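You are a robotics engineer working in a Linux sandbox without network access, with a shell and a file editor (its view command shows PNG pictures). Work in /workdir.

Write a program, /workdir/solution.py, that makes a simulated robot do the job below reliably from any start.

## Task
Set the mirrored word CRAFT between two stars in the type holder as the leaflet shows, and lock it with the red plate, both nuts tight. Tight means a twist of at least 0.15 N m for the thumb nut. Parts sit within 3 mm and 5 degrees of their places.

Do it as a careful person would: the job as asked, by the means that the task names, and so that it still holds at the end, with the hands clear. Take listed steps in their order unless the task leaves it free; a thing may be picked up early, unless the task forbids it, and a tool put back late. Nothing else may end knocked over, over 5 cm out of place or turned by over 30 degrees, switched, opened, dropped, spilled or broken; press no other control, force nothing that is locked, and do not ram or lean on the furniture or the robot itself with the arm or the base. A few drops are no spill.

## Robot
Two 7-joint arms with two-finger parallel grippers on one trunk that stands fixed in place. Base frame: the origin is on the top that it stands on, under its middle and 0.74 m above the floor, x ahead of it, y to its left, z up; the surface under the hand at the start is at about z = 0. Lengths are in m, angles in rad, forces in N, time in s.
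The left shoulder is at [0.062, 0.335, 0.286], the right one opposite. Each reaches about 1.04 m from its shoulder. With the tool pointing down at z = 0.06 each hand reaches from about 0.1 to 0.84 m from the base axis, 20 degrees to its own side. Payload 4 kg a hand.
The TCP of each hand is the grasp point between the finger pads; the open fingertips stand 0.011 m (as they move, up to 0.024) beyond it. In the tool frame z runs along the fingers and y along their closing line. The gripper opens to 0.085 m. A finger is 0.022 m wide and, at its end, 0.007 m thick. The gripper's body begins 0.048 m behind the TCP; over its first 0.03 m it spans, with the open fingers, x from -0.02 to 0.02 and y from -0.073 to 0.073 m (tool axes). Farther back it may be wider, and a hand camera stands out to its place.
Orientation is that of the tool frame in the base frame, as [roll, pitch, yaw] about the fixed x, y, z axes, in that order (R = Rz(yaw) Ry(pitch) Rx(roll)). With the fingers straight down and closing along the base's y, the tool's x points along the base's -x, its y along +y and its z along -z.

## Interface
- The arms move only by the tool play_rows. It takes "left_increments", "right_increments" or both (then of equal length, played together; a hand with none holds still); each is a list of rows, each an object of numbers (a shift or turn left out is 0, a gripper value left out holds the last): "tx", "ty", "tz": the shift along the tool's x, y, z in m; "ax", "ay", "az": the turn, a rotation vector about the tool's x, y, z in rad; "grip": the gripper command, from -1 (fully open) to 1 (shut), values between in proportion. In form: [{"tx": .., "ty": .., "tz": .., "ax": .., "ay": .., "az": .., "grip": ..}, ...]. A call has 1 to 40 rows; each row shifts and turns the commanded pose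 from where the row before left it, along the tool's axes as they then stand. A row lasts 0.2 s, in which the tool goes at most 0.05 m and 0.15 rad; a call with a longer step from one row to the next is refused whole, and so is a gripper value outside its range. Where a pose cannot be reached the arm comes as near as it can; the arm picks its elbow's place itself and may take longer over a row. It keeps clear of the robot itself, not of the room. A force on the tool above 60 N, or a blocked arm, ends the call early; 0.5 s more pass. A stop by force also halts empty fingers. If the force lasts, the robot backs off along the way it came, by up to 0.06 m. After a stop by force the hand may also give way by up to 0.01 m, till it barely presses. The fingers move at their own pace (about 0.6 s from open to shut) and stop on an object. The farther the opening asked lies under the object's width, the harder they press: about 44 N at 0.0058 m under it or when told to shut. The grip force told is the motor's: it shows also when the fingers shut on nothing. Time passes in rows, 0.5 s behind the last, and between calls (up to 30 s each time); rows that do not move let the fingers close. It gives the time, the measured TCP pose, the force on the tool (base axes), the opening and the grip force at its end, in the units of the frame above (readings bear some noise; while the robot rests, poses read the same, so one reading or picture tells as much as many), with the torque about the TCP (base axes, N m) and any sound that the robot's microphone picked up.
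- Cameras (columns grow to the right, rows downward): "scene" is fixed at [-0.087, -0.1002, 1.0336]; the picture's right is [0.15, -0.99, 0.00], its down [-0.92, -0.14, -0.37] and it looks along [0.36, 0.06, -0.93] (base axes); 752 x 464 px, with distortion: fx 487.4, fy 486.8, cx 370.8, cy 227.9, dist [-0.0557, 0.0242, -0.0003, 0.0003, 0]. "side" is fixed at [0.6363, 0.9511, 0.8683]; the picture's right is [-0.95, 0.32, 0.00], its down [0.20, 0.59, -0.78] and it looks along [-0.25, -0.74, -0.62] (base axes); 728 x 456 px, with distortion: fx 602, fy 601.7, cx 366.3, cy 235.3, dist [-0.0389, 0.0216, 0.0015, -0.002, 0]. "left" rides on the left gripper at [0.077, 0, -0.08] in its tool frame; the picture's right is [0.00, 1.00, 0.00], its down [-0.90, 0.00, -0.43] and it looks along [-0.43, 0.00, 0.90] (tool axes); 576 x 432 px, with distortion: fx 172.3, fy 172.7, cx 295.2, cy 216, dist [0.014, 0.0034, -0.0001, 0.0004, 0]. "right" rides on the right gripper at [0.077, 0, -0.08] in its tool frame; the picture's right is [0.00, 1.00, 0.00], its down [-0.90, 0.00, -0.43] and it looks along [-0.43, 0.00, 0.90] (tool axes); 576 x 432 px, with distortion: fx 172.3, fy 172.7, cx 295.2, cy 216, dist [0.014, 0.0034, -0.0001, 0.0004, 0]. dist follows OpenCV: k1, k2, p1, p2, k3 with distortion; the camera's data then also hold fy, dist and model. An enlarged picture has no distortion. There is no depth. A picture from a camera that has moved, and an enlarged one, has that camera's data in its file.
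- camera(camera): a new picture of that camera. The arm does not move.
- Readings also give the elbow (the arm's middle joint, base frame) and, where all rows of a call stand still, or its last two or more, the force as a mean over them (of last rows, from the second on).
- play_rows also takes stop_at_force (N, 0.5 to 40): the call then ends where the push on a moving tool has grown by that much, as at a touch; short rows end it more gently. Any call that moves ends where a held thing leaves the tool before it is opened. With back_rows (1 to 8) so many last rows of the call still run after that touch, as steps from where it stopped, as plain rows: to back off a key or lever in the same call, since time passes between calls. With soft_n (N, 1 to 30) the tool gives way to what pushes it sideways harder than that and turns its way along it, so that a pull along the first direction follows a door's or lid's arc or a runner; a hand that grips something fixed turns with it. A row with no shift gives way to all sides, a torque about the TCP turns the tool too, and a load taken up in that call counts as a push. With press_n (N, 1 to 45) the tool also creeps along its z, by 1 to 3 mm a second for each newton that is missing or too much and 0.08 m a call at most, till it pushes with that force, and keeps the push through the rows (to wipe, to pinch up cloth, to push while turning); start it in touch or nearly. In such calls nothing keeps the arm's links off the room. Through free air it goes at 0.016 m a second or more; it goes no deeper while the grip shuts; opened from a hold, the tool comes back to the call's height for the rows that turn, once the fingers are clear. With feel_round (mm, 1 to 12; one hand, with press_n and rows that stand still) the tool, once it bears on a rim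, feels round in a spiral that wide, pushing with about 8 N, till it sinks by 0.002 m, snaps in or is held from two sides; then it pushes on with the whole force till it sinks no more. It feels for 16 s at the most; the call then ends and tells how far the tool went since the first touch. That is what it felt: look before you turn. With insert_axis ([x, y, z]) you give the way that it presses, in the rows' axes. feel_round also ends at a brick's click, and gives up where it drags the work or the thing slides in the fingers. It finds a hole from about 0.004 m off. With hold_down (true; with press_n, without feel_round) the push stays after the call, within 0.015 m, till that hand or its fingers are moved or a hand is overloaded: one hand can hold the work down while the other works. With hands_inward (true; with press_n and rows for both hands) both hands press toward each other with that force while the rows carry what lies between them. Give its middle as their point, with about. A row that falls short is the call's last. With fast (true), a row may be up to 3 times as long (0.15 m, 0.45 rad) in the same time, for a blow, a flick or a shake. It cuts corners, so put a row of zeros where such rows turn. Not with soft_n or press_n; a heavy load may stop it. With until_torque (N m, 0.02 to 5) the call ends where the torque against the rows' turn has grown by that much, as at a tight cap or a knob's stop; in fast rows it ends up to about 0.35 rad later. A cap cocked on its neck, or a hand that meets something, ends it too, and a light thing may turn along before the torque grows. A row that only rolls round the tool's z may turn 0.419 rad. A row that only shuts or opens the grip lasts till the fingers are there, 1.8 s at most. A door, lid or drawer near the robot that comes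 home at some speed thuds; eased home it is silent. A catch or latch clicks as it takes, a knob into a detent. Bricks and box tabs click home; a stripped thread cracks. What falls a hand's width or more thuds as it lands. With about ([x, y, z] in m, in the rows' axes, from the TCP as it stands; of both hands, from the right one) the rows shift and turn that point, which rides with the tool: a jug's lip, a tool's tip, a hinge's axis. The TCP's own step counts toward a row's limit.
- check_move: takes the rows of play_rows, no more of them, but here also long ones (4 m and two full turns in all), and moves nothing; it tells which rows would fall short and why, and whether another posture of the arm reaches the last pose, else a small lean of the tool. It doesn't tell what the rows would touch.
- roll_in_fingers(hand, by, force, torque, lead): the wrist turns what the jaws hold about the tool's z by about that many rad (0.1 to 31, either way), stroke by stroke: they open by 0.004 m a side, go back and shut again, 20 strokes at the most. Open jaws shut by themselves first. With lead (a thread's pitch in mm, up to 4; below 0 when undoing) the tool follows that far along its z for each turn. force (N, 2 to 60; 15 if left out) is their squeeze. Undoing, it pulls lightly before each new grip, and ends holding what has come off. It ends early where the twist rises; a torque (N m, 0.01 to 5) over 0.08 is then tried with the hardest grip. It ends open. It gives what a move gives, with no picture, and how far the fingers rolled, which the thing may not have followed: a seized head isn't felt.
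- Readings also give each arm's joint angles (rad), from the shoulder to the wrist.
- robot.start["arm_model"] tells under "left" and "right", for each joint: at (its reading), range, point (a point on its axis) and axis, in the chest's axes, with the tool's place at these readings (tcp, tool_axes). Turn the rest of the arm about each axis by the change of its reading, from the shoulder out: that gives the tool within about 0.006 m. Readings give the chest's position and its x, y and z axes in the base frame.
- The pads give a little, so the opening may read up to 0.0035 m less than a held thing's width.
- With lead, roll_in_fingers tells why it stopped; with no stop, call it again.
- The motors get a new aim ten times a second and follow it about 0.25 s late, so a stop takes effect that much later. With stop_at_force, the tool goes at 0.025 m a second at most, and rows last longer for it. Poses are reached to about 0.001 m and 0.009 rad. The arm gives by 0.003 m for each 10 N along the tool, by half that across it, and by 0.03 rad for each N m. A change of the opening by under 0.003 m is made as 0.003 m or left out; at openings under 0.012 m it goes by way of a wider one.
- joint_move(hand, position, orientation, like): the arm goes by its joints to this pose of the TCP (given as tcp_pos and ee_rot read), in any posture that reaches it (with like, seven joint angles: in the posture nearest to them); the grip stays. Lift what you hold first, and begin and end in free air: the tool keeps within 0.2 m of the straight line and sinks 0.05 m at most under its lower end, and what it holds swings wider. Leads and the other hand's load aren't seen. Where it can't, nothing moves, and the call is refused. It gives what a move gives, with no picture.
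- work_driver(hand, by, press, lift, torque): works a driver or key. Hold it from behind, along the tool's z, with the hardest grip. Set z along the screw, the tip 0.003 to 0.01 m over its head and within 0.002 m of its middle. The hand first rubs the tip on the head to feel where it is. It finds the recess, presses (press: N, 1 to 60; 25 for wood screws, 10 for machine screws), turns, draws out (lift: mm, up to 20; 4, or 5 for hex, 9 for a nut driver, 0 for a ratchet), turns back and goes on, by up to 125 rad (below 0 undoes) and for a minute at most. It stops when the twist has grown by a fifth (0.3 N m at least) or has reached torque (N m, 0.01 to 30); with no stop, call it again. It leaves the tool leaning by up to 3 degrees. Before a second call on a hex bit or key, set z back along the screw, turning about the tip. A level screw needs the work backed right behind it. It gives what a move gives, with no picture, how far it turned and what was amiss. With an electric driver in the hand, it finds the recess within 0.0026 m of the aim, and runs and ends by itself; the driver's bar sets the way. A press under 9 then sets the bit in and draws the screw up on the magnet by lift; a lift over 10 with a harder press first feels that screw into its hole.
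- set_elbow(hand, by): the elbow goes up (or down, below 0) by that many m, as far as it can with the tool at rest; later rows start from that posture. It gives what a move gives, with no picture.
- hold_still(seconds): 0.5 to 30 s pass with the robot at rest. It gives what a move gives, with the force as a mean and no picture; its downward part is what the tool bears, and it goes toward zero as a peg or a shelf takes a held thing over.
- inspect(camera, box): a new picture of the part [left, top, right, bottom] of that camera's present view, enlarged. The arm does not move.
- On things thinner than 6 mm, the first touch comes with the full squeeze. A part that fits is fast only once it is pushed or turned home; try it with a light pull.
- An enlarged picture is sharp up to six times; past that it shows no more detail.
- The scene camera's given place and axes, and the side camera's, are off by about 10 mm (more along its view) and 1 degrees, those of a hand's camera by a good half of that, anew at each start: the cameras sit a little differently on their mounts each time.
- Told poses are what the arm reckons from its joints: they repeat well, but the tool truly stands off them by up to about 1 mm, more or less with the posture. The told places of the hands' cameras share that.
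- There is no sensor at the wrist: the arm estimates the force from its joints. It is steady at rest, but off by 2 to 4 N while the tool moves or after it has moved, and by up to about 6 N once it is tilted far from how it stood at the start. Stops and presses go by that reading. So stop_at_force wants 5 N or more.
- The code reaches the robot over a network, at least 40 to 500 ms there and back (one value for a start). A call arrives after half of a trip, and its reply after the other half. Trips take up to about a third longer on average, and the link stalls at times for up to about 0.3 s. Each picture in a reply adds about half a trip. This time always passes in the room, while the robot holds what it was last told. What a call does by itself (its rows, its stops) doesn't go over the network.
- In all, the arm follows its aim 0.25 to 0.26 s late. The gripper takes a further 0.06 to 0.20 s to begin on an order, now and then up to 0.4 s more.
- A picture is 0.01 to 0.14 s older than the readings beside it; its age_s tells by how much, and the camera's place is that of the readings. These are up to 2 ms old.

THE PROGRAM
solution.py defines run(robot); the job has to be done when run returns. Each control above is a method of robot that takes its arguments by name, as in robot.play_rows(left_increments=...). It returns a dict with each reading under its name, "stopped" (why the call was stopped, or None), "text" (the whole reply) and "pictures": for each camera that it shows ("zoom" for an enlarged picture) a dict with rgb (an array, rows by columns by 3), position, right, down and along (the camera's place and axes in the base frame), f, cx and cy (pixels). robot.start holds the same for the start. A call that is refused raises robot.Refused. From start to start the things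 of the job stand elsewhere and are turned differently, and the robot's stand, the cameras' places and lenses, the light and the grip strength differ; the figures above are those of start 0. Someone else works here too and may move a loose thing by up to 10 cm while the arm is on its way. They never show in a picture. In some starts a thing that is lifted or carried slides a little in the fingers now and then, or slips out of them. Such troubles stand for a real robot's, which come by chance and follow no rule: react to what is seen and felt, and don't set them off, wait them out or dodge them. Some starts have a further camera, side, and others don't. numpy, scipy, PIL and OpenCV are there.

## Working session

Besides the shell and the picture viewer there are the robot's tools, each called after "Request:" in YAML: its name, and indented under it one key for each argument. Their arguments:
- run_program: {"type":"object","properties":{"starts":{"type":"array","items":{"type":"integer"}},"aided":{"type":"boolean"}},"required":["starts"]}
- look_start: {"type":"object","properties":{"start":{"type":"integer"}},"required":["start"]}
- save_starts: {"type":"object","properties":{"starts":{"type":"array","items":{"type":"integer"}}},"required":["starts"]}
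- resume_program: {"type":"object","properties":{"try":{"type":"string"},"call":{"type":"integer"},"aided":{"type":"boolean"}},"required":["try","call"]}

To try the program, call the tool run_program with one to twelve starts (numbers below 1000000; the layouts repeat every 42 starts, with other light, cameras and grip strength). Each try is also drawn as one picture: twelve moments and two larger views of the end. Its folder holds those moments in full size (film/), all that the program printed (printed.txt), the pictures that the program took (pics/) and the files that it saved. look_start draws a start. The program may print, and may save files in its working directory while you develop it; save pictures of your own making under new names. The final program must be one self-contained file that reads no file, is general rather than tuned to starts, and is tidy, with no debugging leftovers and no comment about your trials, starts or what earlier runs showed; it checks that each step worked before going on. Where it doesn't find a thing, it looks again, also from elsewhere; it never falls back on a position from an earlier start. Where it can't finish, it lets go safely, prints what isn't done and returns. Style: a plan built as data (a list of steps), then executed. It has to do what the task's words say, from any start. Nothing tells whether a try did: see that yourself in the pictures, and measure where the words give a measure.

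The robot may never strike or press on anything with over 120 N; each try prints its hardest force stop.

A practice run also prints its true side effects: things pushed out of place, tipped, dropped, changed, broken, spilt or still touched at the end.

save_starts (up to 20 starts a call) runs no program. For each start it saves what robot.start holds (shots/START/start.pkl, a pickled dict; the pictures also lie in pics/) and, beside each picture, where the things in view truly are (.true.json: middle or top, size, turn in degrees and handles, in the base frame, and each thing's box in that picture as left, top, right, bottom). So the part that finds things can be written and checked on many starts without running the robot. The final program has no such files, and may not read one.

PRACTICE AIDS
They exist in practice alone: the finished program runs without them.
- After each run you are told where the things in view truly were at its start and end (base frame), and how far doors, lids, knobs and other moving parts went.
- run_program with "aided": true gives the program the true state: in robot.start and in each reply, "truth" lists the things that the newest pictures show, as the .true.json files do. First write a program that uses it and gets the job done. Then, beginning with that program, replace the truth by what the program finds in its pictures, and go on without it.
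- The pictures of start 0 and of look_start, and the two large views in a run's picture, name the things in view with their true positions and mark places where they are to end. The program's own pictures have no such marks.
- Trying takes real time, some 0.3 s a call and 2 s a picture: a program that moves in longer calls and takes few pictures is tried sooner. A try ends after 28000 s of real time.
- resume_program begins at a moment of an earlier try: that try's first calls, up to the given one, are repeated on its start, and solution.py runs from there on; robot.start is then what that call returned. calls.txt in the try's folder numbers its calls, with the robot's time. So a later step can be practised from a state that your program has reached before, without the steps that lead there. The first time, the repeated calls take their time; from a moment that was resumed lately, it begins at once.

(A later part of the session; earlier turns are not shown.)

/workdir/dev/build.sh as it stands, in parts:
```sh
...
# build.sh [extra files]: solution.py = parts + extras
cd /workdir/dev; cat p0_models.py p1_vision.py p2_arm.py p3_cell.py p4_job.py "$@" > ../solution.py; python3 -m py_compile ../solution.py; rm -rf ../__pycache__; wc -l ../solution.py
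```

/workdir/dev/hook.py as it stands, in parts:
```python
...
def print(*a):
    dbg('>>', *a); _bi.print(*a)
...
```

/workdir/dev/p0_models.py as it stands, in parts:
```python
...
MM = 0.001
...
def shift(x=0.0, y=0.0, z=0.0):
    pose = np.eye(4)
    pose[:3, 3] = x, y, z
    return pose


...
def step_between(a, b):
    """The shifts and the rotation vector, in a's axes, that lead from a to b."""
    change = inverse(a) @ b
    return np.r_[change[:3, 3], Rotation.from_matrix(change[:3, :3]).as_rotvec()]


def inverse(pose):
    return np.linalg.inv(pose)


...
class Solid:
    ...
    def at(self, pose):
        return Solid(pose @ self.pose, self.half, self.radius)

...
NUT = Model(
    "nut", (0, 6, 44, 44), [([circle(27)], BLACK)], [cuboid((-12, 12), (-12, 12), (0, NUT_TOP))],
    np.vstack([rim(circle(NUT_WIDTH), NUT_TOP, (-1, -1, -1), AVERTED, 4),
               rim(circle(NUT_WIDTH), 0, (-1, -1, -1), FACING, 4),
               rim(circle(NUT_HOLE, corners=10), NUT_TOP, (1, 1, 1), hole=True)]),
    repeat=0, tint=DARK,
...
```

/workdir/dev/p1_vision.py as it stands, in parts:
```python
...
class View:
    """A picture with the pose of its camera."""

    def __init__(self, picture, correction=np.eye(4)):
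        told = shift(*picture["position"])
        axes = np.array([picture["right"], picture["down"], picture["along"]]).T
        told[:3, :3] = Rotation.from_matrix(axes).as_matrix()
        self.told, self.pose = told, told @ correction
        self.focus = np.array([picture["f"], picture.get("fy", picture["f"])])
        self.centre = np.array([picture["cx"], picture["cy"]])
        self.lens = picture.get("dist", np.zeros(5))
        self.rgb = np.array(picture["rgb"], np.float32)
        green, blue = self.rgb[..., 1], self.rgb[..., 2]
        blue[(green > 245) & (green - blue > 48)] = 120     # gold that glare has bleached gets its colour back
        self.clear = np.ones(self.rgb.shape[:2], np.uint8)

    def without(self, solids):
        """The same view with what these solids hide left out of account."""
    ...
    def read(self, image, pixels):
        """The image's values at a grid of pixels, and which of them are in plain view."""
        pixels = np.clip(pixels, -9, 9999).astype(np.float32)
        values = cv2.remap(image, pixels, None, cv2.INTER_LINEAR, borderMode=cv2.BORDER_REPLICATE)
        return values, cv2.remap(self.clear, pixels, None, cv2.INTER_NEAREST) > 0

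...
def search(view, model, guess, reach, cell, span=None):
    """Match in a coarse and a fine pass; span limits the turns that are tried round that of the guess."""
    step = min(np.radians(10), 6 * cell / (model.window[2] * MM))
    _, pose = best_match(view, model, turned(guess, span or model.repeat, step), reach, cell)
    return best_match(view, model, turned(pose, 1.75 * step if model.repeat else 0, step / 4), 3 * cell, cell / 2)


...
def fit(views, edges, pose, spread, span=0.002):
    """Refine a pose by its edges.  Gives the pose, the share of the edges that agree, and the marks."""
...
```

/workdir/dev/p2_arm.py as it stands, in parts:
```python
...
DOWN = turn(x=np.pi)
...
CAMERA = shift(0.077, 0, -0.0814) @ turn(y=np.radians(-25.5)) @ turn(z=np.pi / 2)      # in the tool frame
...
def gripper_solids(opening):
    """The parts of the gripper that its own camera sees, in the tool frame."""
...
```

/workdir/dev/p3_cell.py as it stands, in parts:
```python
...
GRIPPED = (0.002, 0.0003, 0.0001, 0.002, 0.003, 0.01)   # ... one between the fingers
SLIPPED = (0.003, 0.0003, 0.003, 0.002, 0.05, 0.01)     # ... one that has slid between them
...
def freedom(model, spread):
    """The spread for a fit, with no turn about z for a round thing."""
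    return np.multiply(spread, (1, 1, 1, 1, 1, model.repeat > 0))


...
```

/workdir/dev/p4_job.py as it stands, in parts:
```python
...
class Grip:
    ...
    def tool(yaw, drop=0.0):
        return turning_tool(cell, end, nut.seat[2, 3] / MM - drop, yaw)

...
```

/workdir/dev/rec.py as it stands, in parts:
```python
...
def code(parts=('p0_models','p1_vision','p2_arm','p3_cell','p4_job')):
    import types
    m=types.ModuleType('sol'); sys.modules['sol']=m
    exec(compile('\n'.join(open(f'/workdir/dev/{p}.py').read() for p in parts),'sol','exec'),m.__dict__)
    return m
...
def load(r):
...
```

```bash
cd /workdir; sed -n '/STEP 12/,/STEP 13/p' runs/046_start2022/dbg.txt | cut -c1-220 | head -90; grep -n "lower_onto" runs/046_start2022/dbg.txt | tail -3
```

```text
[315 101 339.9] STEP 12 at call 315
[315 101 339.9] choose nut (593.8 -122.3 0.0|-0.0) right final True q [ 0.57  0.37  0.03 -0.37  0.   -0.  ] goal (-102.0 0.0 28.0|-0.0) 
[318 101 344.5] travel left (470.0 330.0 330.0|-0.0) err [0.10 0.10 -1.10|-0.4 4.0 3.0] j [ 0.27  0.24  0.35  1.51 -0.08  1.4   0.09] 
[319 101 345.8] grip 36.0 -> 37.1 
[321 101 350.3] travel right (593.8 -122.3 76.8|-0.0) err [-0.33 0.79 0.22|1.6 -4.0 4.0] j [ 0.18  0.88 -0.36  1.32  0.33  1.   -0.6 ] 
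[322 102 350.3]   supports [0.8, 0.29]
[322 102 350.3] recognise nut (595.1 -124.3 0.0|-0.0) 
[323 102 353.1] straight False (595.1 -124.3 50.8|-0.0) err [-0.70 -0.94 -0.38|3.6 -2.0 -5.0] F [-0.3, 0.6, 0.5] 
[324 102 353.9] straight False (595.1 -124.3 50.8|-0.0) err [-0.60 -0.74 -0.38|3.6 -2.0 -5.0] F [-0.2, 0.6, 0.6] 
[325 102 355.9] straight False (595.1 -124.3 26.8|-0.0) err [-0.40 -0.64 -0.28|-0.4 4.0 4.0] F [0.7, -1.2, 0.1] 
[326 102 357.1] grip 0.0 -> 0.0 
[326 102 357.1] >> Setback in 'put a nut on the stud at the free end': the right arm did not close its fingers on the nut
[326 102 357.1] STEP 100 at call 326
[327 102 358.3] grip 12.0 -> 11.9 
[328 102 359.8] straight False (594.6 -123.8 85.0|-0.2) err [-0.27 0.03 -0.50|0.0 1.0 0.0] F [0.1, -0.2, -1.2] 
[330 102 362.2] travel right (541.5 -179.6 200.0|45.8) err [0.29 0.48 -0.70|1.6 -1.0 -6.0] j [-0.07  0.64 -0.63  1.44  0.39  1.19  0.19] 
[331 103 362.2] find_leaflet 0.06 (405.9 -32.6 0.0|-86.6) 
[331 103 362.2] patches nut (665.3 -100.9 0.0|-0.0) (798.0 -851.1 0.0|-0.0) (-18.4 -228.2 0.0|-0.0) 
[333 103 366.0] travel right (660.6 1.5 125.0|14.2) err [0.79 0.06 -0.70|-0.6 -4.0 -2.8] j [ 0.41  1.13 -0.39  0.58  0.35  1.47 -0.37] 
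[336 104 368.5] travel right (538.6 -31.9 125.0|42.7) err [0.68 -0.95 0.30|1.6 -0.0 -4.6] j [ 0.28  0.84 -0.54  1.31  0.44  1.11 -0.12] 
[339 105 370.2] travel right (500.4 -173.8 125.0|71.1) err [0.38 -0.75 -0.30|-1.6 5.0 -2.4] j [-0.11  0.69 -0.72  1.69  0.54  0.96  0.43] 
[342 106 374.2] travel right (519.7 -207.3 125.0|-11.1) err [-0.46 -0.12 0.10|-1.6 -4.0 -2.4] j [ 0.04  0.62 -0.33  1.66  0.25  0.9  -0.67] 
[345 107 376.1] travel right (661.8 -245.1 125.0|17.3) err [-0.61 1.34 0.50|-1.6 -8.0 4.8] j [-0.05  0.91 -0.41  1.1   0.35  1.21 -0.05] 
[348 108 378.1] travel right (611.6 -156.2 125.0|45.8) err [-0.33 0.14 0.30|-1.6 -0.0 4.0] j [ 0.04  0.87 -0.55  1.25  0.45  1.15  0.19] 
[349 109 378.1] SIL nut 6 views merit 0.94 centre [ 665.43 -102.49    6.03] tilt 4 up [ 0.07 -0.    1.  ] (2.4s)
[350 110 378.1]   supports [0.53, 0.43]
[350 110 378.1] recognise nut (665.7 -102.1 0.0|52.6) 
[352 110 383.9] travel right (557.9 -211.7 220.0|45.8) err [0.77 -0.41 -0.30|0.4 -2.0 6.0] j [-0.11  0.63 -0.61  1.38  0.36  1.25  0.27] 
[353 111 383.9] find_leaflet 0.07 (437.3 -40.7 0.0|-110.3) 
[353 111 383.9] spots small thing 2 
[353 111 383.9] spots nut 2 
[353 111 383.9] scan KNOWN leaflet(392.7 344.1 0.0|-3.4) plate(464.4 11.6 20.0|174.3) plate rest(770.0 121.3 0.0|-168.6) *(408.4 17.1 12.0|-5.8) L(230.5 91.6 0.0|3.0) T(425.2 15.5 12.0|-5.6) F(442.5 13.9 12.0|-5.8) *(521
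[353 111 383.9] >> Done: find the parts
[353 111 383.9] choose nut (665.7 -102.1 0.0|52.6) right final True q [ 0.65  0.36  0.03  0.56  0.   -0.  ] goal (-102.0 0.0 28.0|-0.0) 
[354 111 387.8] grip 36.0 -> 36.0 
[356 111 389.5] travel right (665.7 -102.1 76.8|52.6) err [0.64 0.52 -0.58|0.6 -3.0 -3.4] j [ 0.16  1.08 -0.54  0.93  0.5   1.24  0.31] 
[357 112 389.5]   supports [0.82, 0.23]
[357 112 389.5] recognise nut (665.1 -102.1 0.0|52.6) 
[358 112 391.7] straight False (665.1 -102.1 50.8|52.6) err [-0.49 0.03 0.32|0.6 -0.0 -2.4] F [-0.1, -1.4, 1.0] 
[359 112 393.5] straight False (665.1 -102.1 26.8|52.6) err [-0.28 0.63 0.02|0.6 -0.0 -2.4] F [-0.4, -0.9, 0.2] 
[360 112 394.7] grip 0.0 -> 24.9 
[361 112 396.5] straight False (665.3 -102.4 76.9|52.6) err [0.22 -0.02 0.10|0.3 2.0 4.4] F [1.8, 0.2, -1.6] 
[363 112 399.9] travel right (422.6 16.0 140.0|-6.0) err [-0.70 0.12 0.40|-1.6 3.0 -5.4] j [ 0.55  0.65 -0.34  1.56  0.25  0.98 -1.07] (3.7s)
[366 115 399.9] fit sup 0.45 n [(71, 71), (130, 155), (65, 65)] (463.3 11.2 0.5|-5.8) d[-1.03 -0.56 0.51|1.5 3.7 -0.8] 
[366 115 399.9] fit sup 1.00 n [(20, 20), (0, 0), (0, 0)] (406.9 17.2 12.0|-5.9) d[-0.44 0.38 0.00|0.0 0.0 -1.0] 
[366 115 399.9] fit sup 1.00 n [(22, 22), (3, 3), (0, 0)] (423.9 15.4 12.0|-6.0) d[-0.22 0.35 0.00|0.0 0.0 -6.6] 
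[366 115 399.9] fit sup 1.00 n [(5, 5), (24, 24), (0, 0)] (441.2 13.1 12.0|-6.5) d[-0.14 -0.31 0.00|0.0 0.0 -11.9] 
[366 115 399.9] fit sup 1.00 n [(0, 0), (0, 0), (20, 20)] (520.4 5.2 12.0|-5.9) d[0.29 0.28 0.00|0.0 0.0 2.0] 
[366 115 399.9] fit sup 1.00 n [(0, 0), (28, 28), (0, 0)] (460.7 11.2 12.0|-6.5) d[-0.03 -0.49 0.00|0.0 0.0 -8.1] 
[366 115 399.9] fit sup 0.77 n [(0, 0), (18, 18), (3, 3)] (501.5 6.6 12.0|-6.4) d[0.22 -0.81 0.00|0.0 0.0 -7.7] 
[366 115 399.9] fit sup 1.00 n [(0, 0), (43, 43), (0, 0)] (481.7 8.6 12.0|-6.3) d[0.19 -0.64 0.00|0.0 0.0 -3.1] 
[366 115 399.9] fit sup 0.46 n [(70, 71), (137, 155), (65, 65)] (463.3 11.2 0.5|-5.8) d[-1.03 -0.57 0.48|3.0 3.5 -0.8] 
[366 115 399.9] fit sup 1.00 n [(20, 20), (0, 0), (0, 0)] (406.9 17.2 12.0|-5.9) d[-0.44 0.39 0.00|0.0 0.0 -1.4] 
[366 115 399.9] fit sup 1.00 n [(22, 22), (3, 3), (0, 0)] (424.0 15.4 12.0|-5.8) d[-0.19 0.34 0.00|0.0 0.0 -3.9] 
[366 115 399.9] fit sup 1.00 n [(5, 5), (24, 24), (0, 0)] (441.2 13.1 12.0|-6.5) d[-0.15 -0.30 0.00|0.0 0.0 -11.7] 
[366 115 399.9] fit sup 1.00 n [(0, 0), (0, 0), (20, 20)] (520.4 5.2 12.0|-5.8) d[0.29 0.29 0.00|0.0 0.0 3.9] 
[366 115 399.9] fit sup 1.00 n [(0, 0), (28, 28), (0, 0)] (460.7 11.2 12.0|-6.5) d[-0.03 -0.48 0.00|0.0 0.0 -7.9] 
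[366 115 399.9] fit sup 0.77 n [(0, 0), (18, 18), (3, 3)] (501.5 6.6 12.0|-6.3) d[0.21 -0.80 0.00|0.0 0.0 -7.0] 
[366 115 399.9] fit sup 1.00 n [(0, 0), (43, 43), (0, 0)] (481.7 8.6 12.0|-6.2) d[0.18 -0.63 0.00|0.0 0.0 -2.6] 
[366 115 399.9] fit sup 0.46 n [(70, 71), (143, 155), (65, 65)] (463.3 11.2 0.5|-5.8) d[4.97 -0.57 0.48|4.1 3.6 -0.8] 
[366 115 399.9] fit sup 1.00 n [(20, 20), (0, 0), (0, 0)] (406.9 17.2 12.0|-5.9) d[-0.44 0.40 0.00|0.0 0.0 -0.7] 
[366 115 399.9] fit sup 1.00 n [(22, 22), (3, 3), (0, 0)] (424.0 15.4 12.0|-5.9) d[-0.21 0.36 0.00|0.0 0.0 -5.0] 
[366 115 399.9] fit sup 1.00 n [(5, 5), (24, 24), (0, 0)] (441.2 13.1 12.0|-6.6) d[-0.15 -0.31 0.00|0.0 0.0 -14.0] 
[366 115 399.9] fit sup 1.00 n [(0, 0), (0, 0), (20, 20)] (520.4 5.2 12.0|-6.0) d[0.30 0.28 0.00|0.0 0.0 0.2] 
[366 115 399.9] fit sup 1.00 n [(0, 0), (28, 28), (0, 0)] (460.7 11.2 12.0|-6.4) d[-0.03 -0.48 0.00|0.0 0.0 -7.6] 
[366 115 399.9] fit sup 0.77 n [(0, 0), (18, 18), (3, 3)] (501.5 6.6 12.0|-6.4) d[0.21 -0.80 0.00|0.0 0.0 -8.1] 
[366 115 399.9] fit sup 1.00 n [(0, 0), (43, 43), (0, 0)] (481.7 8.6 12.0|-6.2) d[0.19 -0.62 0.00|0.0 0.0 -2.1] 
[366 115 399.9] fit sup 0.37 n [(55, 67), (92, 157), (58, 86)] (470.6 10.4 0.6|-5.8) d[0.31 -0.57 0.61|-1.5 -0.5 -1.0] 
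[366 115 399.9] fit sup 0.48 n [(13, 20), (0, 0), (0, 0)] (414.7 16.4 12.0|-2.1) d[0.06 0.44 0.00|0.0 0.0 64.7] 
[366 115 399.9] fit sup 0.74 n [(20, 22), (16, 17), (0, 0)] (430.2 14.6 12.0|-8.0) d[-1.22 0.19 0.00|0.0 0.0 -42.4] 
[366 115 399.9] fit sup 0.27 n [(0, 0), (12, 24), (0, 0)] (448.6 12.4 12.0|-4.5) d[-0.07 -0.32 0.00|0.0 0.0 24.1] 
[366 115 399.9] fit sup 0.44 n [(0, 0), (0, 0), (13, 20)] (527.7 4.2 12.0|-8.2) d[0.39 0.03 0.00|0.0 0.0 -37.8] 
[366 115 399.9] fit sup 0.50 n [(0, 0), (14, 28), (0, 0)] (467.9 10.2 12.0|-7.7) d[-0.16 -0.73 0.00|0.0 0.0 -29.5] 
[366 115 399.9] fit sup 0.29 n [(0, 0), (1, 1), (9, 20)] (509.1 7.4 12.0|-6.5) d[0.44 0.76 0.00|0.0 0.0 -9.4] 
[366 115 399.9] fit sup 0.35 n [(0, 0), (18, 43), (0, 0)] (488.0 8.3 12.0|-7.5) d[-0.83 -0.27 0.00|0.0 0.0 -24.7] 
[366 115 399.9] measure_holder True (463.3 11.2 0.0|-5.8) seats plate(0.0 0.0 20.0|180.0) *(-56.7 0.3 12.0|-0.2) T(-39.5 0.3 12.0|-0.1) F(-22.1 -0.2 12.0|-0.7) *(57.4 -0.2 12.0|-0.0) A(-2.6 -0.3 12.0|-0.7) C(38.4 -0.7 12
[367 116 399.9] search nut 0.24 (423.1 15.3 112.5|-5.4) 
[367 116 399.9] fit sup 0.85 n [(22, 22)] (421.5 15.8 112.5|-5.4) d[-0.55 -0.16 -0.01|0.1 -0.6 0.0] 
[367 116 399.9] measure_load hold [-0.41 -0.18 -27.11|-0.5 -0.6 5.6] w 24.9 
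[369 116 403.9] travel right (362.3 21.5 77.1|-6.1) err [-0.29 -0.34 0.51|-2.1 3.6 1.8] j [ 0.66  0.68 -0.3   1.76  0.28  0.75 -1.22] 
[370 116 405.1] straight False (362.3 21.5 67.6|-6.1) err [-0.44 0.18 0.41|-2.1 2.6 1.8] F [1.2, -0.9, -0.5] 
[371 116 407.7] STOP stopped in row 9 (right hand): the force on the tool changed by as much as was asked; the commanded pose now lies on the row's line, as far along as the tool got
[371 116 407.7] straight True (362.3 21.5 55.1|-6.1) err [0.32 -0.21 -3.79|-2.1 2.6 3.8] F [1.6, -0.6, 0.5] (3.9s)
[372 116 409.2] STOP stopped in row 3 (right hand): the force on the tool changed by as much as was asked; the commanded pose now lies on the row's line, as far along as the tool got
[372 116 409.2] straight True (362.3 21.5 55.1|-6.1) err [0.42 -0.22 -3.79|-1.1 -1.4 3.8] F [1.9, -0.8, 0.4] 
[372 116 409.2] lower_onto left 3.79 load in holder [0.39 0.19 3.79|-1.1 1.4 -3.8] F [1.9, -0.8, 0.4] (9.7s)
[373 116 410.2] grip 36.1 -> 36.0 
[374 116 411.6] straight False (362.8 21.7 108.9|-6.1) err [-0.24 0.65 -0.30|-0.0 0.0 -4.3] F [1.1, -0.9, -0.2] 
[374 116 411.6] >> Done: put a nut on the stud at the free end
[374 116 411.6] STEP 13 at call 374
386:[308  98 336.4] lower_onto left 0.44 load in holder [-0.12 0.32 0.56|0.2 4.3 2.4] F [2.5, -0.9, 0.4] (9.1s)
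485:[372 116 409.2] lower_onto left 3.79 load in holder [0.39 0.19 3.79|-1.1 1.4 -3.8] F [1.9, -0.8, 0.4] (9.7s)
575:[471 125 587.8] lower_onto left 4.09 load in holder [0.26 0.67 4.09|0.0 -0.4 -6.0] F [-1.0, 0.8, 5.2] (8.1s)
```

```bash
cd /workdir; cat > solution.py <<'E'
def run(robot):
    print(robot.start['text'])
    robot.camera(camera='scene'); robot.camera(camera='left')
    if True:
        try: robot.camera(camera='side')
        except robot.Refused as e: print(e)
E
grep -n "" runs/045_start2022/calls.txt | sed -n 300,420p | cut -d: -f2 | tr '\n' ';'
```

```text
300 324.6 s inspect;301 325.1 s inspect;302 325.2 s inspect;303 325.4 s inspect;304 325.6 s inspect;305 325.7 s inspect;306 326.0 s check_move;307 327.6 s play_rows;308 328.4 s play_rows;309 329.2 s play_rows;310 330.0 s play_rows;311 331.2 s play_rows;312 332.0 s play_rows;313 332.8 s play_rows;314 333.6 s play_rows;315 337.2 s play_rows;316 338.2 s play_rows;317 339.7 s play_rows;318 339.9 s check_move;319 340.7 s play_rows;320 340.8 s inspect;321 341.0 s inspect;322 341.2 s inspect;323 342.4 s check_move;324 344.8 s play_rows;325 345.6 s play_rows;326 346.9 s play_rows;327 347.0 s check_move;328 351.3 s play_rows;329 351.4 s inspect;330 354.3 s play_rows;331 356.3 s play_rows;332 357.5 s play_rows;333 359.3 s play_rows;334 359.5 s check_move;335 362.3 s play_rows;336 362.4 s inspect;337 362.6 s inspect;338 362.7 s inspect;339 363.4 s inspect;340 363.6 s check_move;341 365.0 s play_rows;342 366.2 s play_rows;343 368.6 s play_rows;344 369.8 s play_rows;345 374.6 s check_move;346 379.5 s play_rows;347 380.5 s play_rows;348 384.5 s play_rows;349 387.1 s play_rows;350 388.3 s play_rows;351 390.0 s play_rows;352 390.3 s check_move;353 394.1 s play_rows;354 394.2 s camera;355 397.3 s set_elbow;356 397.4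 s check_move;357 399.2 s play_rows;358 399.3 s inspect;359 399.6 s check_move;360 402.0 s play_rows;361 402.1 s inspect;362 402.3 s check_move;363 403.9 s play_rows;364 404.0 s inspect;365 404.2 s check_move;366 407.2 s play_rows;367 407.3 s inspect;368 407.5 s check_move;369 409.9 s play_rows;370 410.0 s inspect;371 410.2 s check_move;372 411.6 s play_rows;373 411.7 s inspect;374 414.6 s check_move;375 415.9 s play_rows;376 416.0 s camera;377 417.6 s inspect;378 422.7 s play_rows;379 422.8 s check_move;380 426.8 s play_rows;381 428.0 s play_rows;382 430.2 s play_rows;383 431.4 s play_rows;384 432.4 s play_rows;385 434.2 s play_rows;386 434.5 s check_move;387 438.8 s play_rows;388 438.9 s camera;389 440.3 s check_move;390 442.5 s play_rows;391 442.6 s inspect;392 442.9 s check_move;393 446.4 s play_rows;394 447.2 s play_rows;395 447.3 s inspect;396 447.5 s check_move;397 449.9 s play_rows;398 450.0 s inspect;399 450.2 s check_move;400 453.2 s play_rows;401 453.3 s inspect;402 453.5 s check_move;403 454.9 s play_rows;404 455.0 s inspect;405 457.4 s check_move;406 459.2 s play_rows;407 459.3 s camera;408 467.6 s play_rows;409 467.8 s check_move;410 472.6 s play_rows;411 474.0 s play_rows;412 475.2 s play_rows;413 477.4 s play_rows;414 478.4 s play_rows;415 479.4 s play_rows;416 481.2 s play_rows;417 482.9 s check_move;418 487.8 s play_rows;419 491.2 s play_rows;420 494.8 s play_rows;
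```

Request:
resume_program:
  try: "045_start2031"
  call: 383

```text
start 2031: the program ran to its end; ended at 440 s after 3 calls; force stops 0; side effects: ty nut is still touched; picture: runs/047_start2031/film.png
truly, at the start (base frame, m): type holder middle [0.412, -0.018, 0.019], turned -178.0 degrees; star type block middle [0.553, -0.096, 0.014], turned 58.0 degrees; letter t type block middle [0.407, -0.125, 0.014], turned 12.0 degrees; letter f type block middle [0.719, -0.161, 0.014], turned -144.0 degrees; letter a type block middle [0.604, 0.116, 0.014], turned 76.0 degrees; letter r type block middle [0.548, -0.185, 0.014], turned -158.0 degrees; letter c type block middle [0.415, 0.094, 0.014], turned 104.0 degrees; star type block middle [0.637, -0.113, 0.014], turned 120.0 degrees; keeper plate middle [0.27, -0.183, 0.015], turned 179.0 degrees; thumb nut middle [0.361, 0.084, 0.006], turned 114.0 degrees; thumb nut middle [0.305, 0.178, 0.006], turned -141.0 degrees; leaflet middle [0.523, -0.369, 0.133], turned 170.0 degrees; plate rest middle [0.27, -0.183, 0.006], turned 179.0 degrees; letter k type block middle [0.71, -0.02, 0.014], turned 177.0 degrees; letter l type block middle [0.77, -0.09, 0.014], turned -177.0 degrees
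truly, at the end (base frame, m): type holder middle [0.412, -0.019, 0.019], turned -178.0 degrees; star type block middle [0.416, -0.018, 0.026], turned -178.0 degrees; letter t type block middle [0.513, -0.016, 0.026], turned -178.0 degrees; letter f type block middle [0.495, -0.017, 0.026], turned -178.0 degrees; letter a type block middle [0.476, -0.017, 0.026], turned -178.0 degrees; letter r type block middle [0.455, -0.017, 0.026], turned -178.0 degrees; letter c type block middle [0.435, -0.018, 0.026], turned -178.0 degrees; star type block middle [0.53, -0.015, 0.026], turned -178.0 degrees; keeper plate middle [0.472, -0.017, 0.023], turned -178.0 degrees; thumb nut middle [0.575, -0.014, 0.037], turned -140.0 degrees; thumb nut middle [0.305, 0.178, 0.006], turned -141.0 degrees; letter k type block middle [0.71, -0.02, 0.014], turned 177.0 degrees; letter l type block middle [0.77, -0.09, 0.014], turned -177.0 degrees; leaflet middle [0.523, -0.369, 0.133], turned 170.0 degrees; plate rest middle [0.27, -0.183, 0.006], turned 179.0 degrees
time: 439.3
left_tcp_pos: [0.5747, -0.0159, 0.0586]
left_ee_rot: [-3.142, 0.002, -1.81]
left_wrist_force: [2.3, -0.3, 1.0]
left_wrist_torque: [0.19, -0.05, -0.19]
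left_grip_width: 0.0235
left_finger_force: 1.6
left_joint angles: [0.264, 1.117, -0.808, 1.098, 0.768, 1.211, 0.785]
left_elbow: [0.425, 0.239, 0.4748]
right_tcp_pos: [0.4703, -0.3293, 0.3292]
right_ee_rot: [3.142, 0.0, 0.002]
right_wrist_force: [0.1, 0.7, -2.2]
right_wrist_torque: [-0.04, 0.17, -0.14]
right_grip_width: 0.0343
right_finger_force: 0.1
right_joint angles: [-0.058, 0.244, -0.072, 1.504, 0.017, 1.393, -0.014]
right_elbow: [0.1611, -0.341, 0.694]
left joints allow a turn about the tool's z of: [2.443, -4.712]
chest position: [-0.0, -0.0, 0.2858]
chest axes: [[1.0, 0.0, 0.0], [0.0, 1.0, 0.0], [0.0, 0.0, 1.0]]
stopped in row 1 (left hand): the held thing left the tool; the commanded pose is now the measured one
```

```bash
cd /workdir; cat > solution.py <<'E'
def run(robot):
    print(robot.start['text'])
    robot.inspect(camera='right', box=[220, 120, 370, 232])
    robot.camera(camera='right')
E
ls runs/045_start2022/pics/*.png | xargs -n1 basename | sed -n 95,130p | tr '\n' ' '; cat dev/pm.py
```

```text
214_zoom.png 215_zoom.png 216_zoom.png 220_zoom.png 228_zoom.png 229_zoom.png 230_zoom.png 231_zoom.png 243_zoom.png 244_zoom.png 245_zoom.png 249_zoom.png 258_zoom.png 259_zoom.png 260_zoom.png 261_zoom.png 278_zoom.png 279_zoom.png 280_zoom.png 285_zoom.png 295_zoom.png 296_zoom.png 297_zoom.png 298_zoom.png 311_zoom.png 312_zoom.png 313_zoom.png 323_left.png 324_zoom.png 325_zoom.png 334_zoom.png 335_zoom.png 336_zoom.png 337_zoom.png 338_zoom.png 339_zoom.png # pm.py run cols idx... : montage of pictures by the hook's count
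import sys; sys.path.insert(0,'/workdir/dev')
from rec import *
st,L=load(sys.argv[1]); n=int(sys.argv[2]); ims=[]
for k in sys.argv[3:]:
    im=cv2.resize(cv2.imread(L[int(k)-1]['pic']['file']),(512,384),interpolation=cv2.INTER_AREA); cv2.putText(im,k,(5,18),0,0.6,(0,255,255),2); ims.append(im)
while len(ims)%n: ims.append(0*ims[0])
cv2.imwrite('/workdir/v/a.png',np.vstack([np.hstack(ims[i:i+n]) for i in range(0,len(ims),n)]))
```

Request:
resume_program:
  try: "045_start2022"
  call: 344
  aided: true

```text
start 2022: the program ran to its end; ended at 370 s after 2 calls; force stops 0; side effects: ty nut is still touched; picture: runs/048_start2022/film.png
truly, at the start (base frame, m): type holder middle [0.524, 0.005, 0.019], turned -6.0 degrees; star type block middle [0.464, -0.105, 0.014], turned 85.0 degrees; letter t type block middle [0.195, 0.147, 0.014], turned -169.0 degrees; letter f type block middle [0.525, 0.127, 0.014], turned 110.0 degrees; letter a type block middle [0.462, -0.155, 0.014], turned 32.0 degrees; letter r type block middle [0.372, 0.194, 0.014], turned -31.0 degrees; letter c type block middle [0.412, -0.227, 0.014], turned 8.0 degrees; star type block middle [0.159, 0.211, 0.014], turned 154.0 degrees; keeper plate middle [0.767, 0.123, 0.015], turned 11.0 degrees; thumb nut middle [0.595, -0.124, 0.006], turned 98.0 degrees; thumb nut middle [0.713, -0.15, 0.006], turned 36.0 degrees; leaflet middle [0.378, 0.368, 0.133], turned -2.0 degrees; letter k type block middle [0.29, 0.02, 0.014], turned -3.0 degrees; letter l type block middle [0.23, 0.09, 0.014], turned 3.0 degrees; plate rest middle [0.767, 0.123, 0.006], turned 11.0 degrees
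truly, at the end (base frame, m): type holder middle [0.524, 0.004, 0.019], turned -5.0 degrees; star type block middle [0.406, 0.014, 0.026], turned -5.0 degrees; letter t type block middle [0.424, 0.012, 0.026], turned -5.0 degrees; letter f type block middle [0.441, 0.011, 0.026], turned -5.0 degrees; letter a type block middle [0.461, 0.009, 0.026], turned -5.0 degrees; letter r type block middle [0.482, 0.008, 0.026], turned -5.0 degrees; letter c type block middle [0.501, 0.006, 0.026], turned -5.0 degrees; star type block middle [0.519, 0.004, 0.026], turned -5.0 degrees; keeper plate middle [0.463, 0.009, 0.023], turned -5.0 degrees; thumb nut middle [0.363, 0.022, 0.062], turned 100.0 degrees; thumb nut middle [0.713, -0.15, 0.006], turned 36.0 degrees; letter k type block middle [0.29, 0.02, 0.014], turned -3.0 degrees; letter l type block middle [0.23, 0.09, 0.014], turned 3.0 degrees; leaflet middle [0.378, 0.368, 0.133], turned -2.0 degrees; plate rest middle [0.767, 0.123, 0.006], turned 11.0 degrees
time: 369.8
left_tcp_pos: [0.4691, 0.3296, 0.3303]
left_ee_rot: [3.14, 0.0, 0.002]
left_wrist_force: [-1.9, -0.3, 0.1]
left_wrist_torque: [0.04, -0.45, -0.09]
left_grip_width: 0.0563
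left_finger_force: 0.0
left_joint angles: [0.284, 0.241, 0.375, 1.517, -0.091, 1.401, 0.096]
left_elbow: [0.1601, 0.3069, 0.6941]
right_tcp_pos: [0.3643, 0.0216, 0.0846]
right_ee_rot: [-3.142, 0.033, -0.11]
right_wrist_force: [-0.7, -0.8, -0.6]
right_wrist_torque: [-0.06, -0.16, 0.0]
right_grip_width: 0.0241
right_finger_force: 36.0
right_joint angles: [0.6, 0.686, -0.367, 1.721, 0.281, 0.806, -1.199]
right_elbow: [0.2819, -0.185, 0.613]
right joints allow a turn about the tool's z of: [2.967, -5.061]
chest position: [0.0001, -0.0002, 0.2856]
chest axes: [[1.0, 0.0, 0.0], [0.0, 1.0, 0.0], [0.0, 0.0, 1.0]]
```

```bash
cd /workdir; cat runs/045_start2022/pics/339_zoom.json; python3 - <<'E'
import glob,json,os
calls=[l.split() for l in open('runs/045_start2022/calls.txt')]
pc=[c for c in calls if c[3] in('camera','inspect')]
fs=sorted(glob.glob('runs/045_start2022/pics/*.png'),key=lambda f:int(os.path.basename(f).split('_')[0]))
fs=[f for f in fs if not os.path.basename(f).startswith('000')]
print(len(pc),len(fs))
print([(c[0],os.path.basename(f)) for c,f in zip(pc,fs) if 320<int(c[0])<360])
E
```

```text
{"position": [0.5355, 0.0689, 0.2315], "right": [-0.0962, -0.9954, 0.0043], "down": [-0.9505, 0.0931, 0.2963], "along": [-0.2953, 0.0244, -0.955], "f": 1038.6, "cx": 1.3, "cy": 127.3, "age_s": 0.132}238 238
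[('321', '358_zoom.png'), ('322', '359_zoom.png'), ('329', '366_zoom.png'), ('336', '374_zoom.png'), ('337', '375_zoom.png'), ('338', '376_zoom.png'), ('339', '377_zoom.png'), ('354', '393_right.png'), ('358', '397_zoom.png')]
```

```bash
cd /workdir; python3 - <<'E'
import glob,json,os,cv2,numpy as np
ims=[cv2.imread('runs/045_start2022/pics/%d_zoom.png'%k) for k in (366,374,375,376,377)]
ims.append(cv2.imread(sorted(glob.glob('runs/048_start2022/pics/*zoom.png'))[-1]))
ims=[cv2.resize(i,(576,432)) for i in ims]
cv2.imwrite('v/a.png',np.vstack([np.hstack(ims[:3]),np.hstack(ims[3:])]))
E
cat runs/045_start2022/pics/377_zoom.json; grep -n "calibrate\|measure_load" runs/046_start2022/dbg.txt | tail -8
```

```text
{"position": [0.4989, 0.0086, 0.2198], "right": [-0.0982, -0.9952, 0.0055], "down": [-0.8983, 0.0909, 0.4297], "along": [-0.4281, 0.0372, -0.903], "f": 1035.2, "cx": 307.3, "cy": -3.7, "age_s": 0.111}170:[150  52 176.7] measure_load hold [-2.04 -0.14 -36.41|4.1 -5.9 3.4] w 22.0 
205:[177  60 202.0] measure_load hold [-0.48 -0.43 -36.35|-1.2 1.6 2.5] w 22.0 
242:[204  68 227.0] measure_load hold [-1.67 0.23 -39.45|-2.0 -11.3 -0.6] w 22.0 
282:[233  76 254.7] measure_load hold [-2.94 -0.29 -36.41|4.2 1.5 -3.5] w 22.0 
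325:[264  84 287.8] measure_load hold [5.86 0.02 -35.97|5.2 -1.0 -3138.3] w 22.0 
380:[302  98 326.5] measure_load hold [22.77 -0.18 -31.46|305.1 1.4 3124.2] w 44.1 
478:[367 116 399.9] measure_load hold [-0.41 -0.18 -27.11|-0.5 -0.6 5.6] w 24.9 
569:[466 125 579.5] measure_load hold [-1.41 -0.09 -27.71|-3.5 4.6 -2.0] w 23.5 
```

View /workdir/v/a.png

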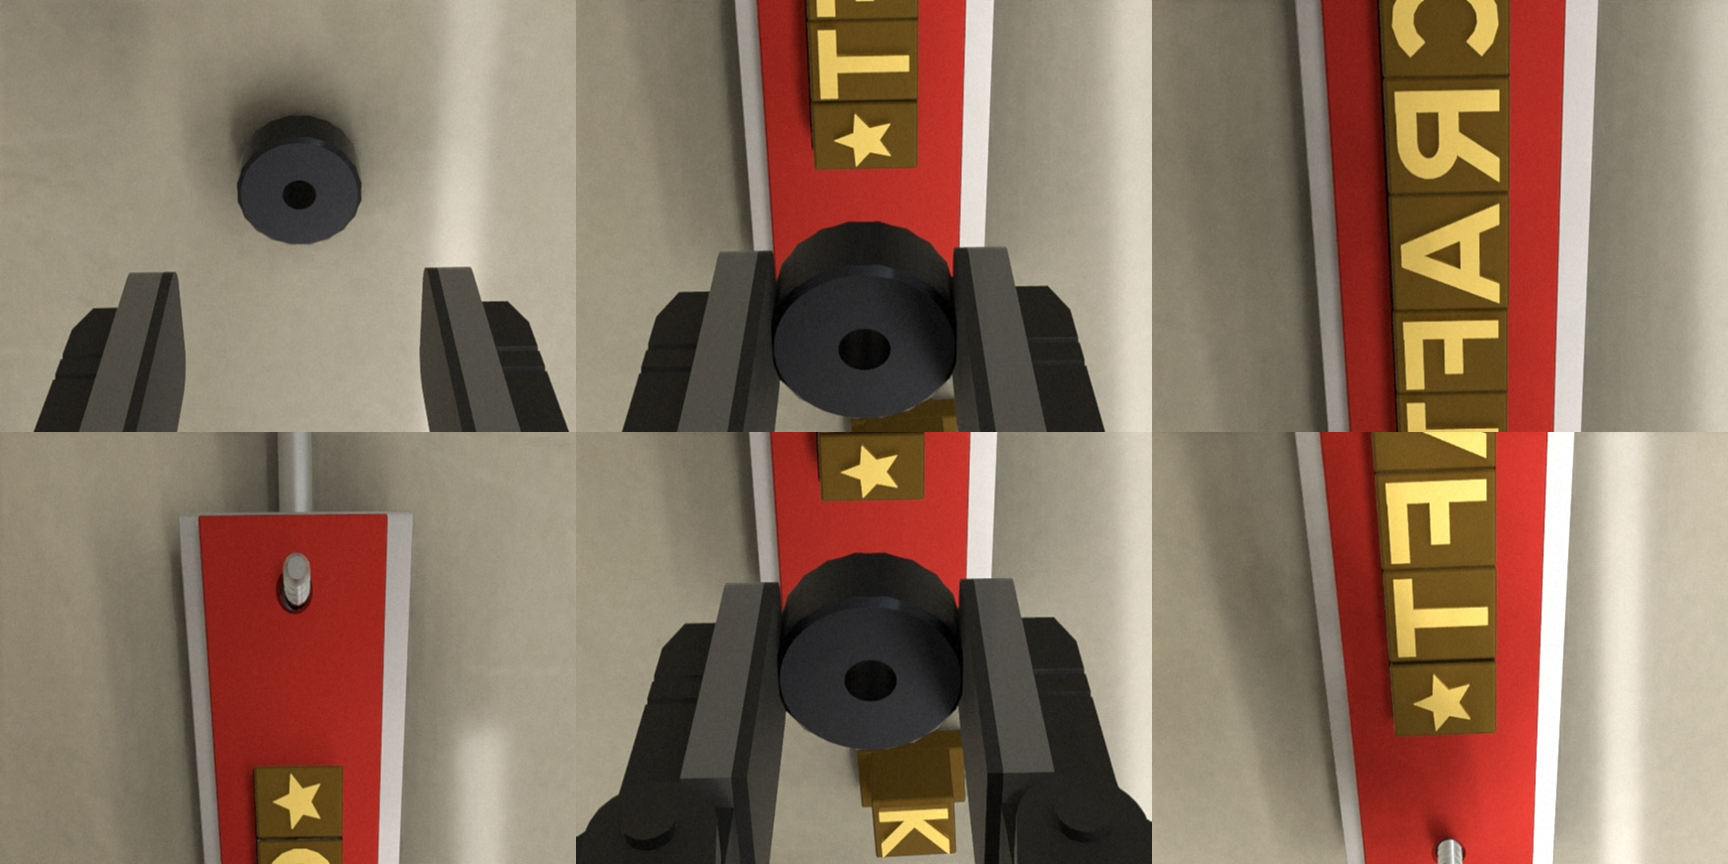

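```bash
cd /workdir; cat dev/rec.py; grep -n "calibrate" runs/046_start2022/dbg.txt; cat > dev/t37.py <<'E'
import sys,pickle,json,cv2,numpy as np
np.set_printoptions(precision=2,suppress=True,linewidth=200)
src=''.join(open('/workdir/dev/'+f).read() for f in 'p0_models.py p1_vision.py p2_arm.py p3_cell.py p4_job.py'.split())
exec(src)
things,arms,rest,active,start,readings=pickle.load(open('/workdir/runs/046_start2022/state13.pkl','rb'))
corr=arms[1]['correction']
for k in sys.argv[1:]:
    p=json.load(open('/workdir/runs/045_start2022/pics/%s_zoom.json'%k)); p['rgb']=cv2.imread('/workdir/runs/045_start2022/pics/%s_zoom.png'%k)[...,::-1]
    view=View(p,corr); tool=view.told@inverse(CAMERA)
    view=view.without(replace(s,radius=0.001).at(tool) for s in gripper_solids(0.0241))
    for dx in (-1,0,1):
      for dz in (-26.5,-27.1,-27.7):
        prior=tool@DOWN@shift(dx*MM,0,dz*MM)
        guess=search(view,NUT,prior,0.008,0.001,span=0.01)[1]
        out=[]
        for st,spread,span in ((prior,GRIPPED,0.0012),(prior,SLIPPED,0.003),(guess,SLIPPED,0.005)):
            pose,sup,marks=fit([view],NUT.edges,st,freedom(NUT,spread),span)
            out.append('%.2f %s'%(sup,(step_between(DOWN,inverse(tool)@pose)*1000)[[0,1,2,4]]))
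        print(k,dx,dz,' | '.join(out))
E
python3 dev/t37.py 377
```

```text
import pickle, glob, cv2, json, numpy as np, os, sys
np.set_printoptions(precision=2, suppress=True, linewidth=200)
def code(parts=('p0_models','p1_vision','p2_arm','p3_cell','p4_job')):
    import types
    m=types.ModuleType('sol'); sys.modules['sol']=m
    exec(compile('\n'.join(open(f'/workdir/dev/{p}.py').read() for p in parts),'sol','exec'),m.__dict__)
    return m
def rundir(r):
    a,_,b=str(r).partition('_start')
    return glob.glob(f'/workdir/runs/{int(a):03d}_start{b or "*"}')[0]
def load(r):
    d=rundir(r)
    st,log=pickle.load(open(d+'/log.pkl','rb'))
    files=sorted((f for f in glob.glob(d+'/pics/*.png') if not os.path.basename(f).startswith('000_')),key=lambda f:int(os.path.basename(f).split('_')[0]))
    out=[]; rd=dict(st); k=0
    for n,kw,rep in log:
        if not isinstance(rep,dict): continue
        if n not in('camera','inspect','check_move'): rd=dict(rd); rd.update(rep)
        for name,p in rep['pictures'].items():
            p=dict(p); p['file']=files[k]; k+=1
            out.append(dict(method=n,cam=kw['camera'],kw=kw,pic=p,readings=rd,truth=rep.get('truth')))
    return st,out
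def rgb(e):
    p=e['pic']
    if 'rgb' not in p: p['rgb']=cv2.imread(p['file'])[...,::-1]
    return p
def view(m,e,corr=np.eye(4)):
    v=m.View(rgb(e),corr)
    return v.without(s.at(v.told@m.inverse(m.CAMERA)) for s in m.gripper_solids(e['readings'][e['cam']+'_grip_width']))
def P(m,p): return '(%.1f %.1f %.1f|%.1f)' % (*(p[:3, 3] * 1000), np.degrees(m.heading(p)))
def draw(m,v,edges,pose,marks=None,k=2):
    im=cv2.resize(np.ascontiguousarray(v.rgb[...,::-1]*(0.5+0.5*v.clear[...,None])).astype(np.uint8),None,fx=k,fy=k,interpolation=cv2.INTER_CUBIC)
    f=lambda p:tuple(int(x) for x in np.round(((p+0.5)*k-0.5)*16))
    a=v.pixels(m.carry(pose,edges[:,:3]-edges[:,3:6])); b=v.pixels(m.carry(pose,edges[:,:3]+edges[:,3:6]))
    facing=((v.pose[:3,3]-m.carry(pose,edges[:,:3]))*(edges[:,6:9]@pose[:3,:3].T)).sum(1)*edges[:,12]>=0
    for p,q in zip(a[facing],b[facing]): cv2.line(im,f(np.clip(p,-999,2999)),f(np.clip(q,-999,2999)),(0,255,0),1,cv2.LINE_AA,4)
    if marks is not None:
        for p in marks.pixels: cv2.circle(im,f(p),24,(0,0,255),-1,cv2.LINE_AA,4)
    return im
def fits(m,r,call,last=None):
    import zlib
    st,L=load(r); out=[]
    for c,vs,edges,pose,spread,span,res,sup in pickle.load(open(rundir(r)+'/fits.pkl','rb')):
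        if call<=c<=(last or call):
            views=[]
            for idx,vp,z in vs:
                v=m.View(rgb(L[idx-1])); v.pose=vp; v.clear=np.frombuffer(zlib.decompress(z),np.uint8).reshape(v.clear.shape).copy(); views.append(v)
            out.append(dict(call=c,views=views,edges=edges.astype(float),pose=pose,spread=spread,span=span,res=res,sup=sup))
    return out
32:[ 41  11  48.1] calibrate left [2.64 3.30 -1.33|0.1 -8.0 2.1] (27.5s)
81:[ 76  29  87.8] calibrate right [2.31 -4.52 -13.38|-7.3 -0.8 17.1] (13.0s)
377 -1 -26.5 0.78 [ -0.9    0.1  -26.5   -0.38] | 0.78 [ -0.75   0.13 -26.39 -10.57] | 0.84 [ -0.72   0.13 -26.35 -11.26]
377 -1 -27.1 0.75 [ -1.35   0.12 -27.07  -0.09] | 0.78 [ -0.76   0.12 -26.41 -10.28] | 0.84 [ -0.73   0.13 -26.36 -10.3 ]
377 -1 -27.7 0.75 [ -1.82   0.1  -27.65   0.2 ] | 0.78 [ -0.77   0.12 -26.4   -9.22] | 0.78 [ -0.79   0.12 -26.44 -10.33]
377 0 -26.5 0.78 [ -0.91   0.1  -26.5   -0.43] | 0.78 [ -0.75   0.12 -26.38 -10.96] | 0.84 [ -0.72   0.13 -26.35 -11.26]
377 0 -27.1 0.75 [ -1.35   0.12 -27.07  -0.1 ] | 0.78 [ -0.75   0.13 -26.4  -10.61] | 0.84 [ -0.73   0.13 -26.36 -10.3 ]
377 0 -27.7 0.22 [ -1.58   0.07 -27.7    0.02] | 0.78 [ -0.75   0.13 -26.39 -10.32] | 0.78 [ -0.79   0.12 -26.44 -10.33]
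377 1 -26.5 0.22 [  1.07  -0.07 -26.5   -0.19] | 0.84 [ -0.7    0.13 -26.34 -12.04] | 0.84 [ -0.72   0.13 -26.35 -11.26]
377 1 -27.1 0.19 [ -0.07   0.16 -27.09   0.19] | 0.84 [ -0.72   0.13 -26.36 -11.94] | 0.84 [ -0.73   0.13 -26.36 -10.3 ]
377 1 -27.7 0.15 [  1.56  -0.4  -27.7   -0.14] | 0.78 [ -0.72   0.13 -26.36 -11.53] | 0.78 [ -0.79   0.12 -26.44 -10.33]
```

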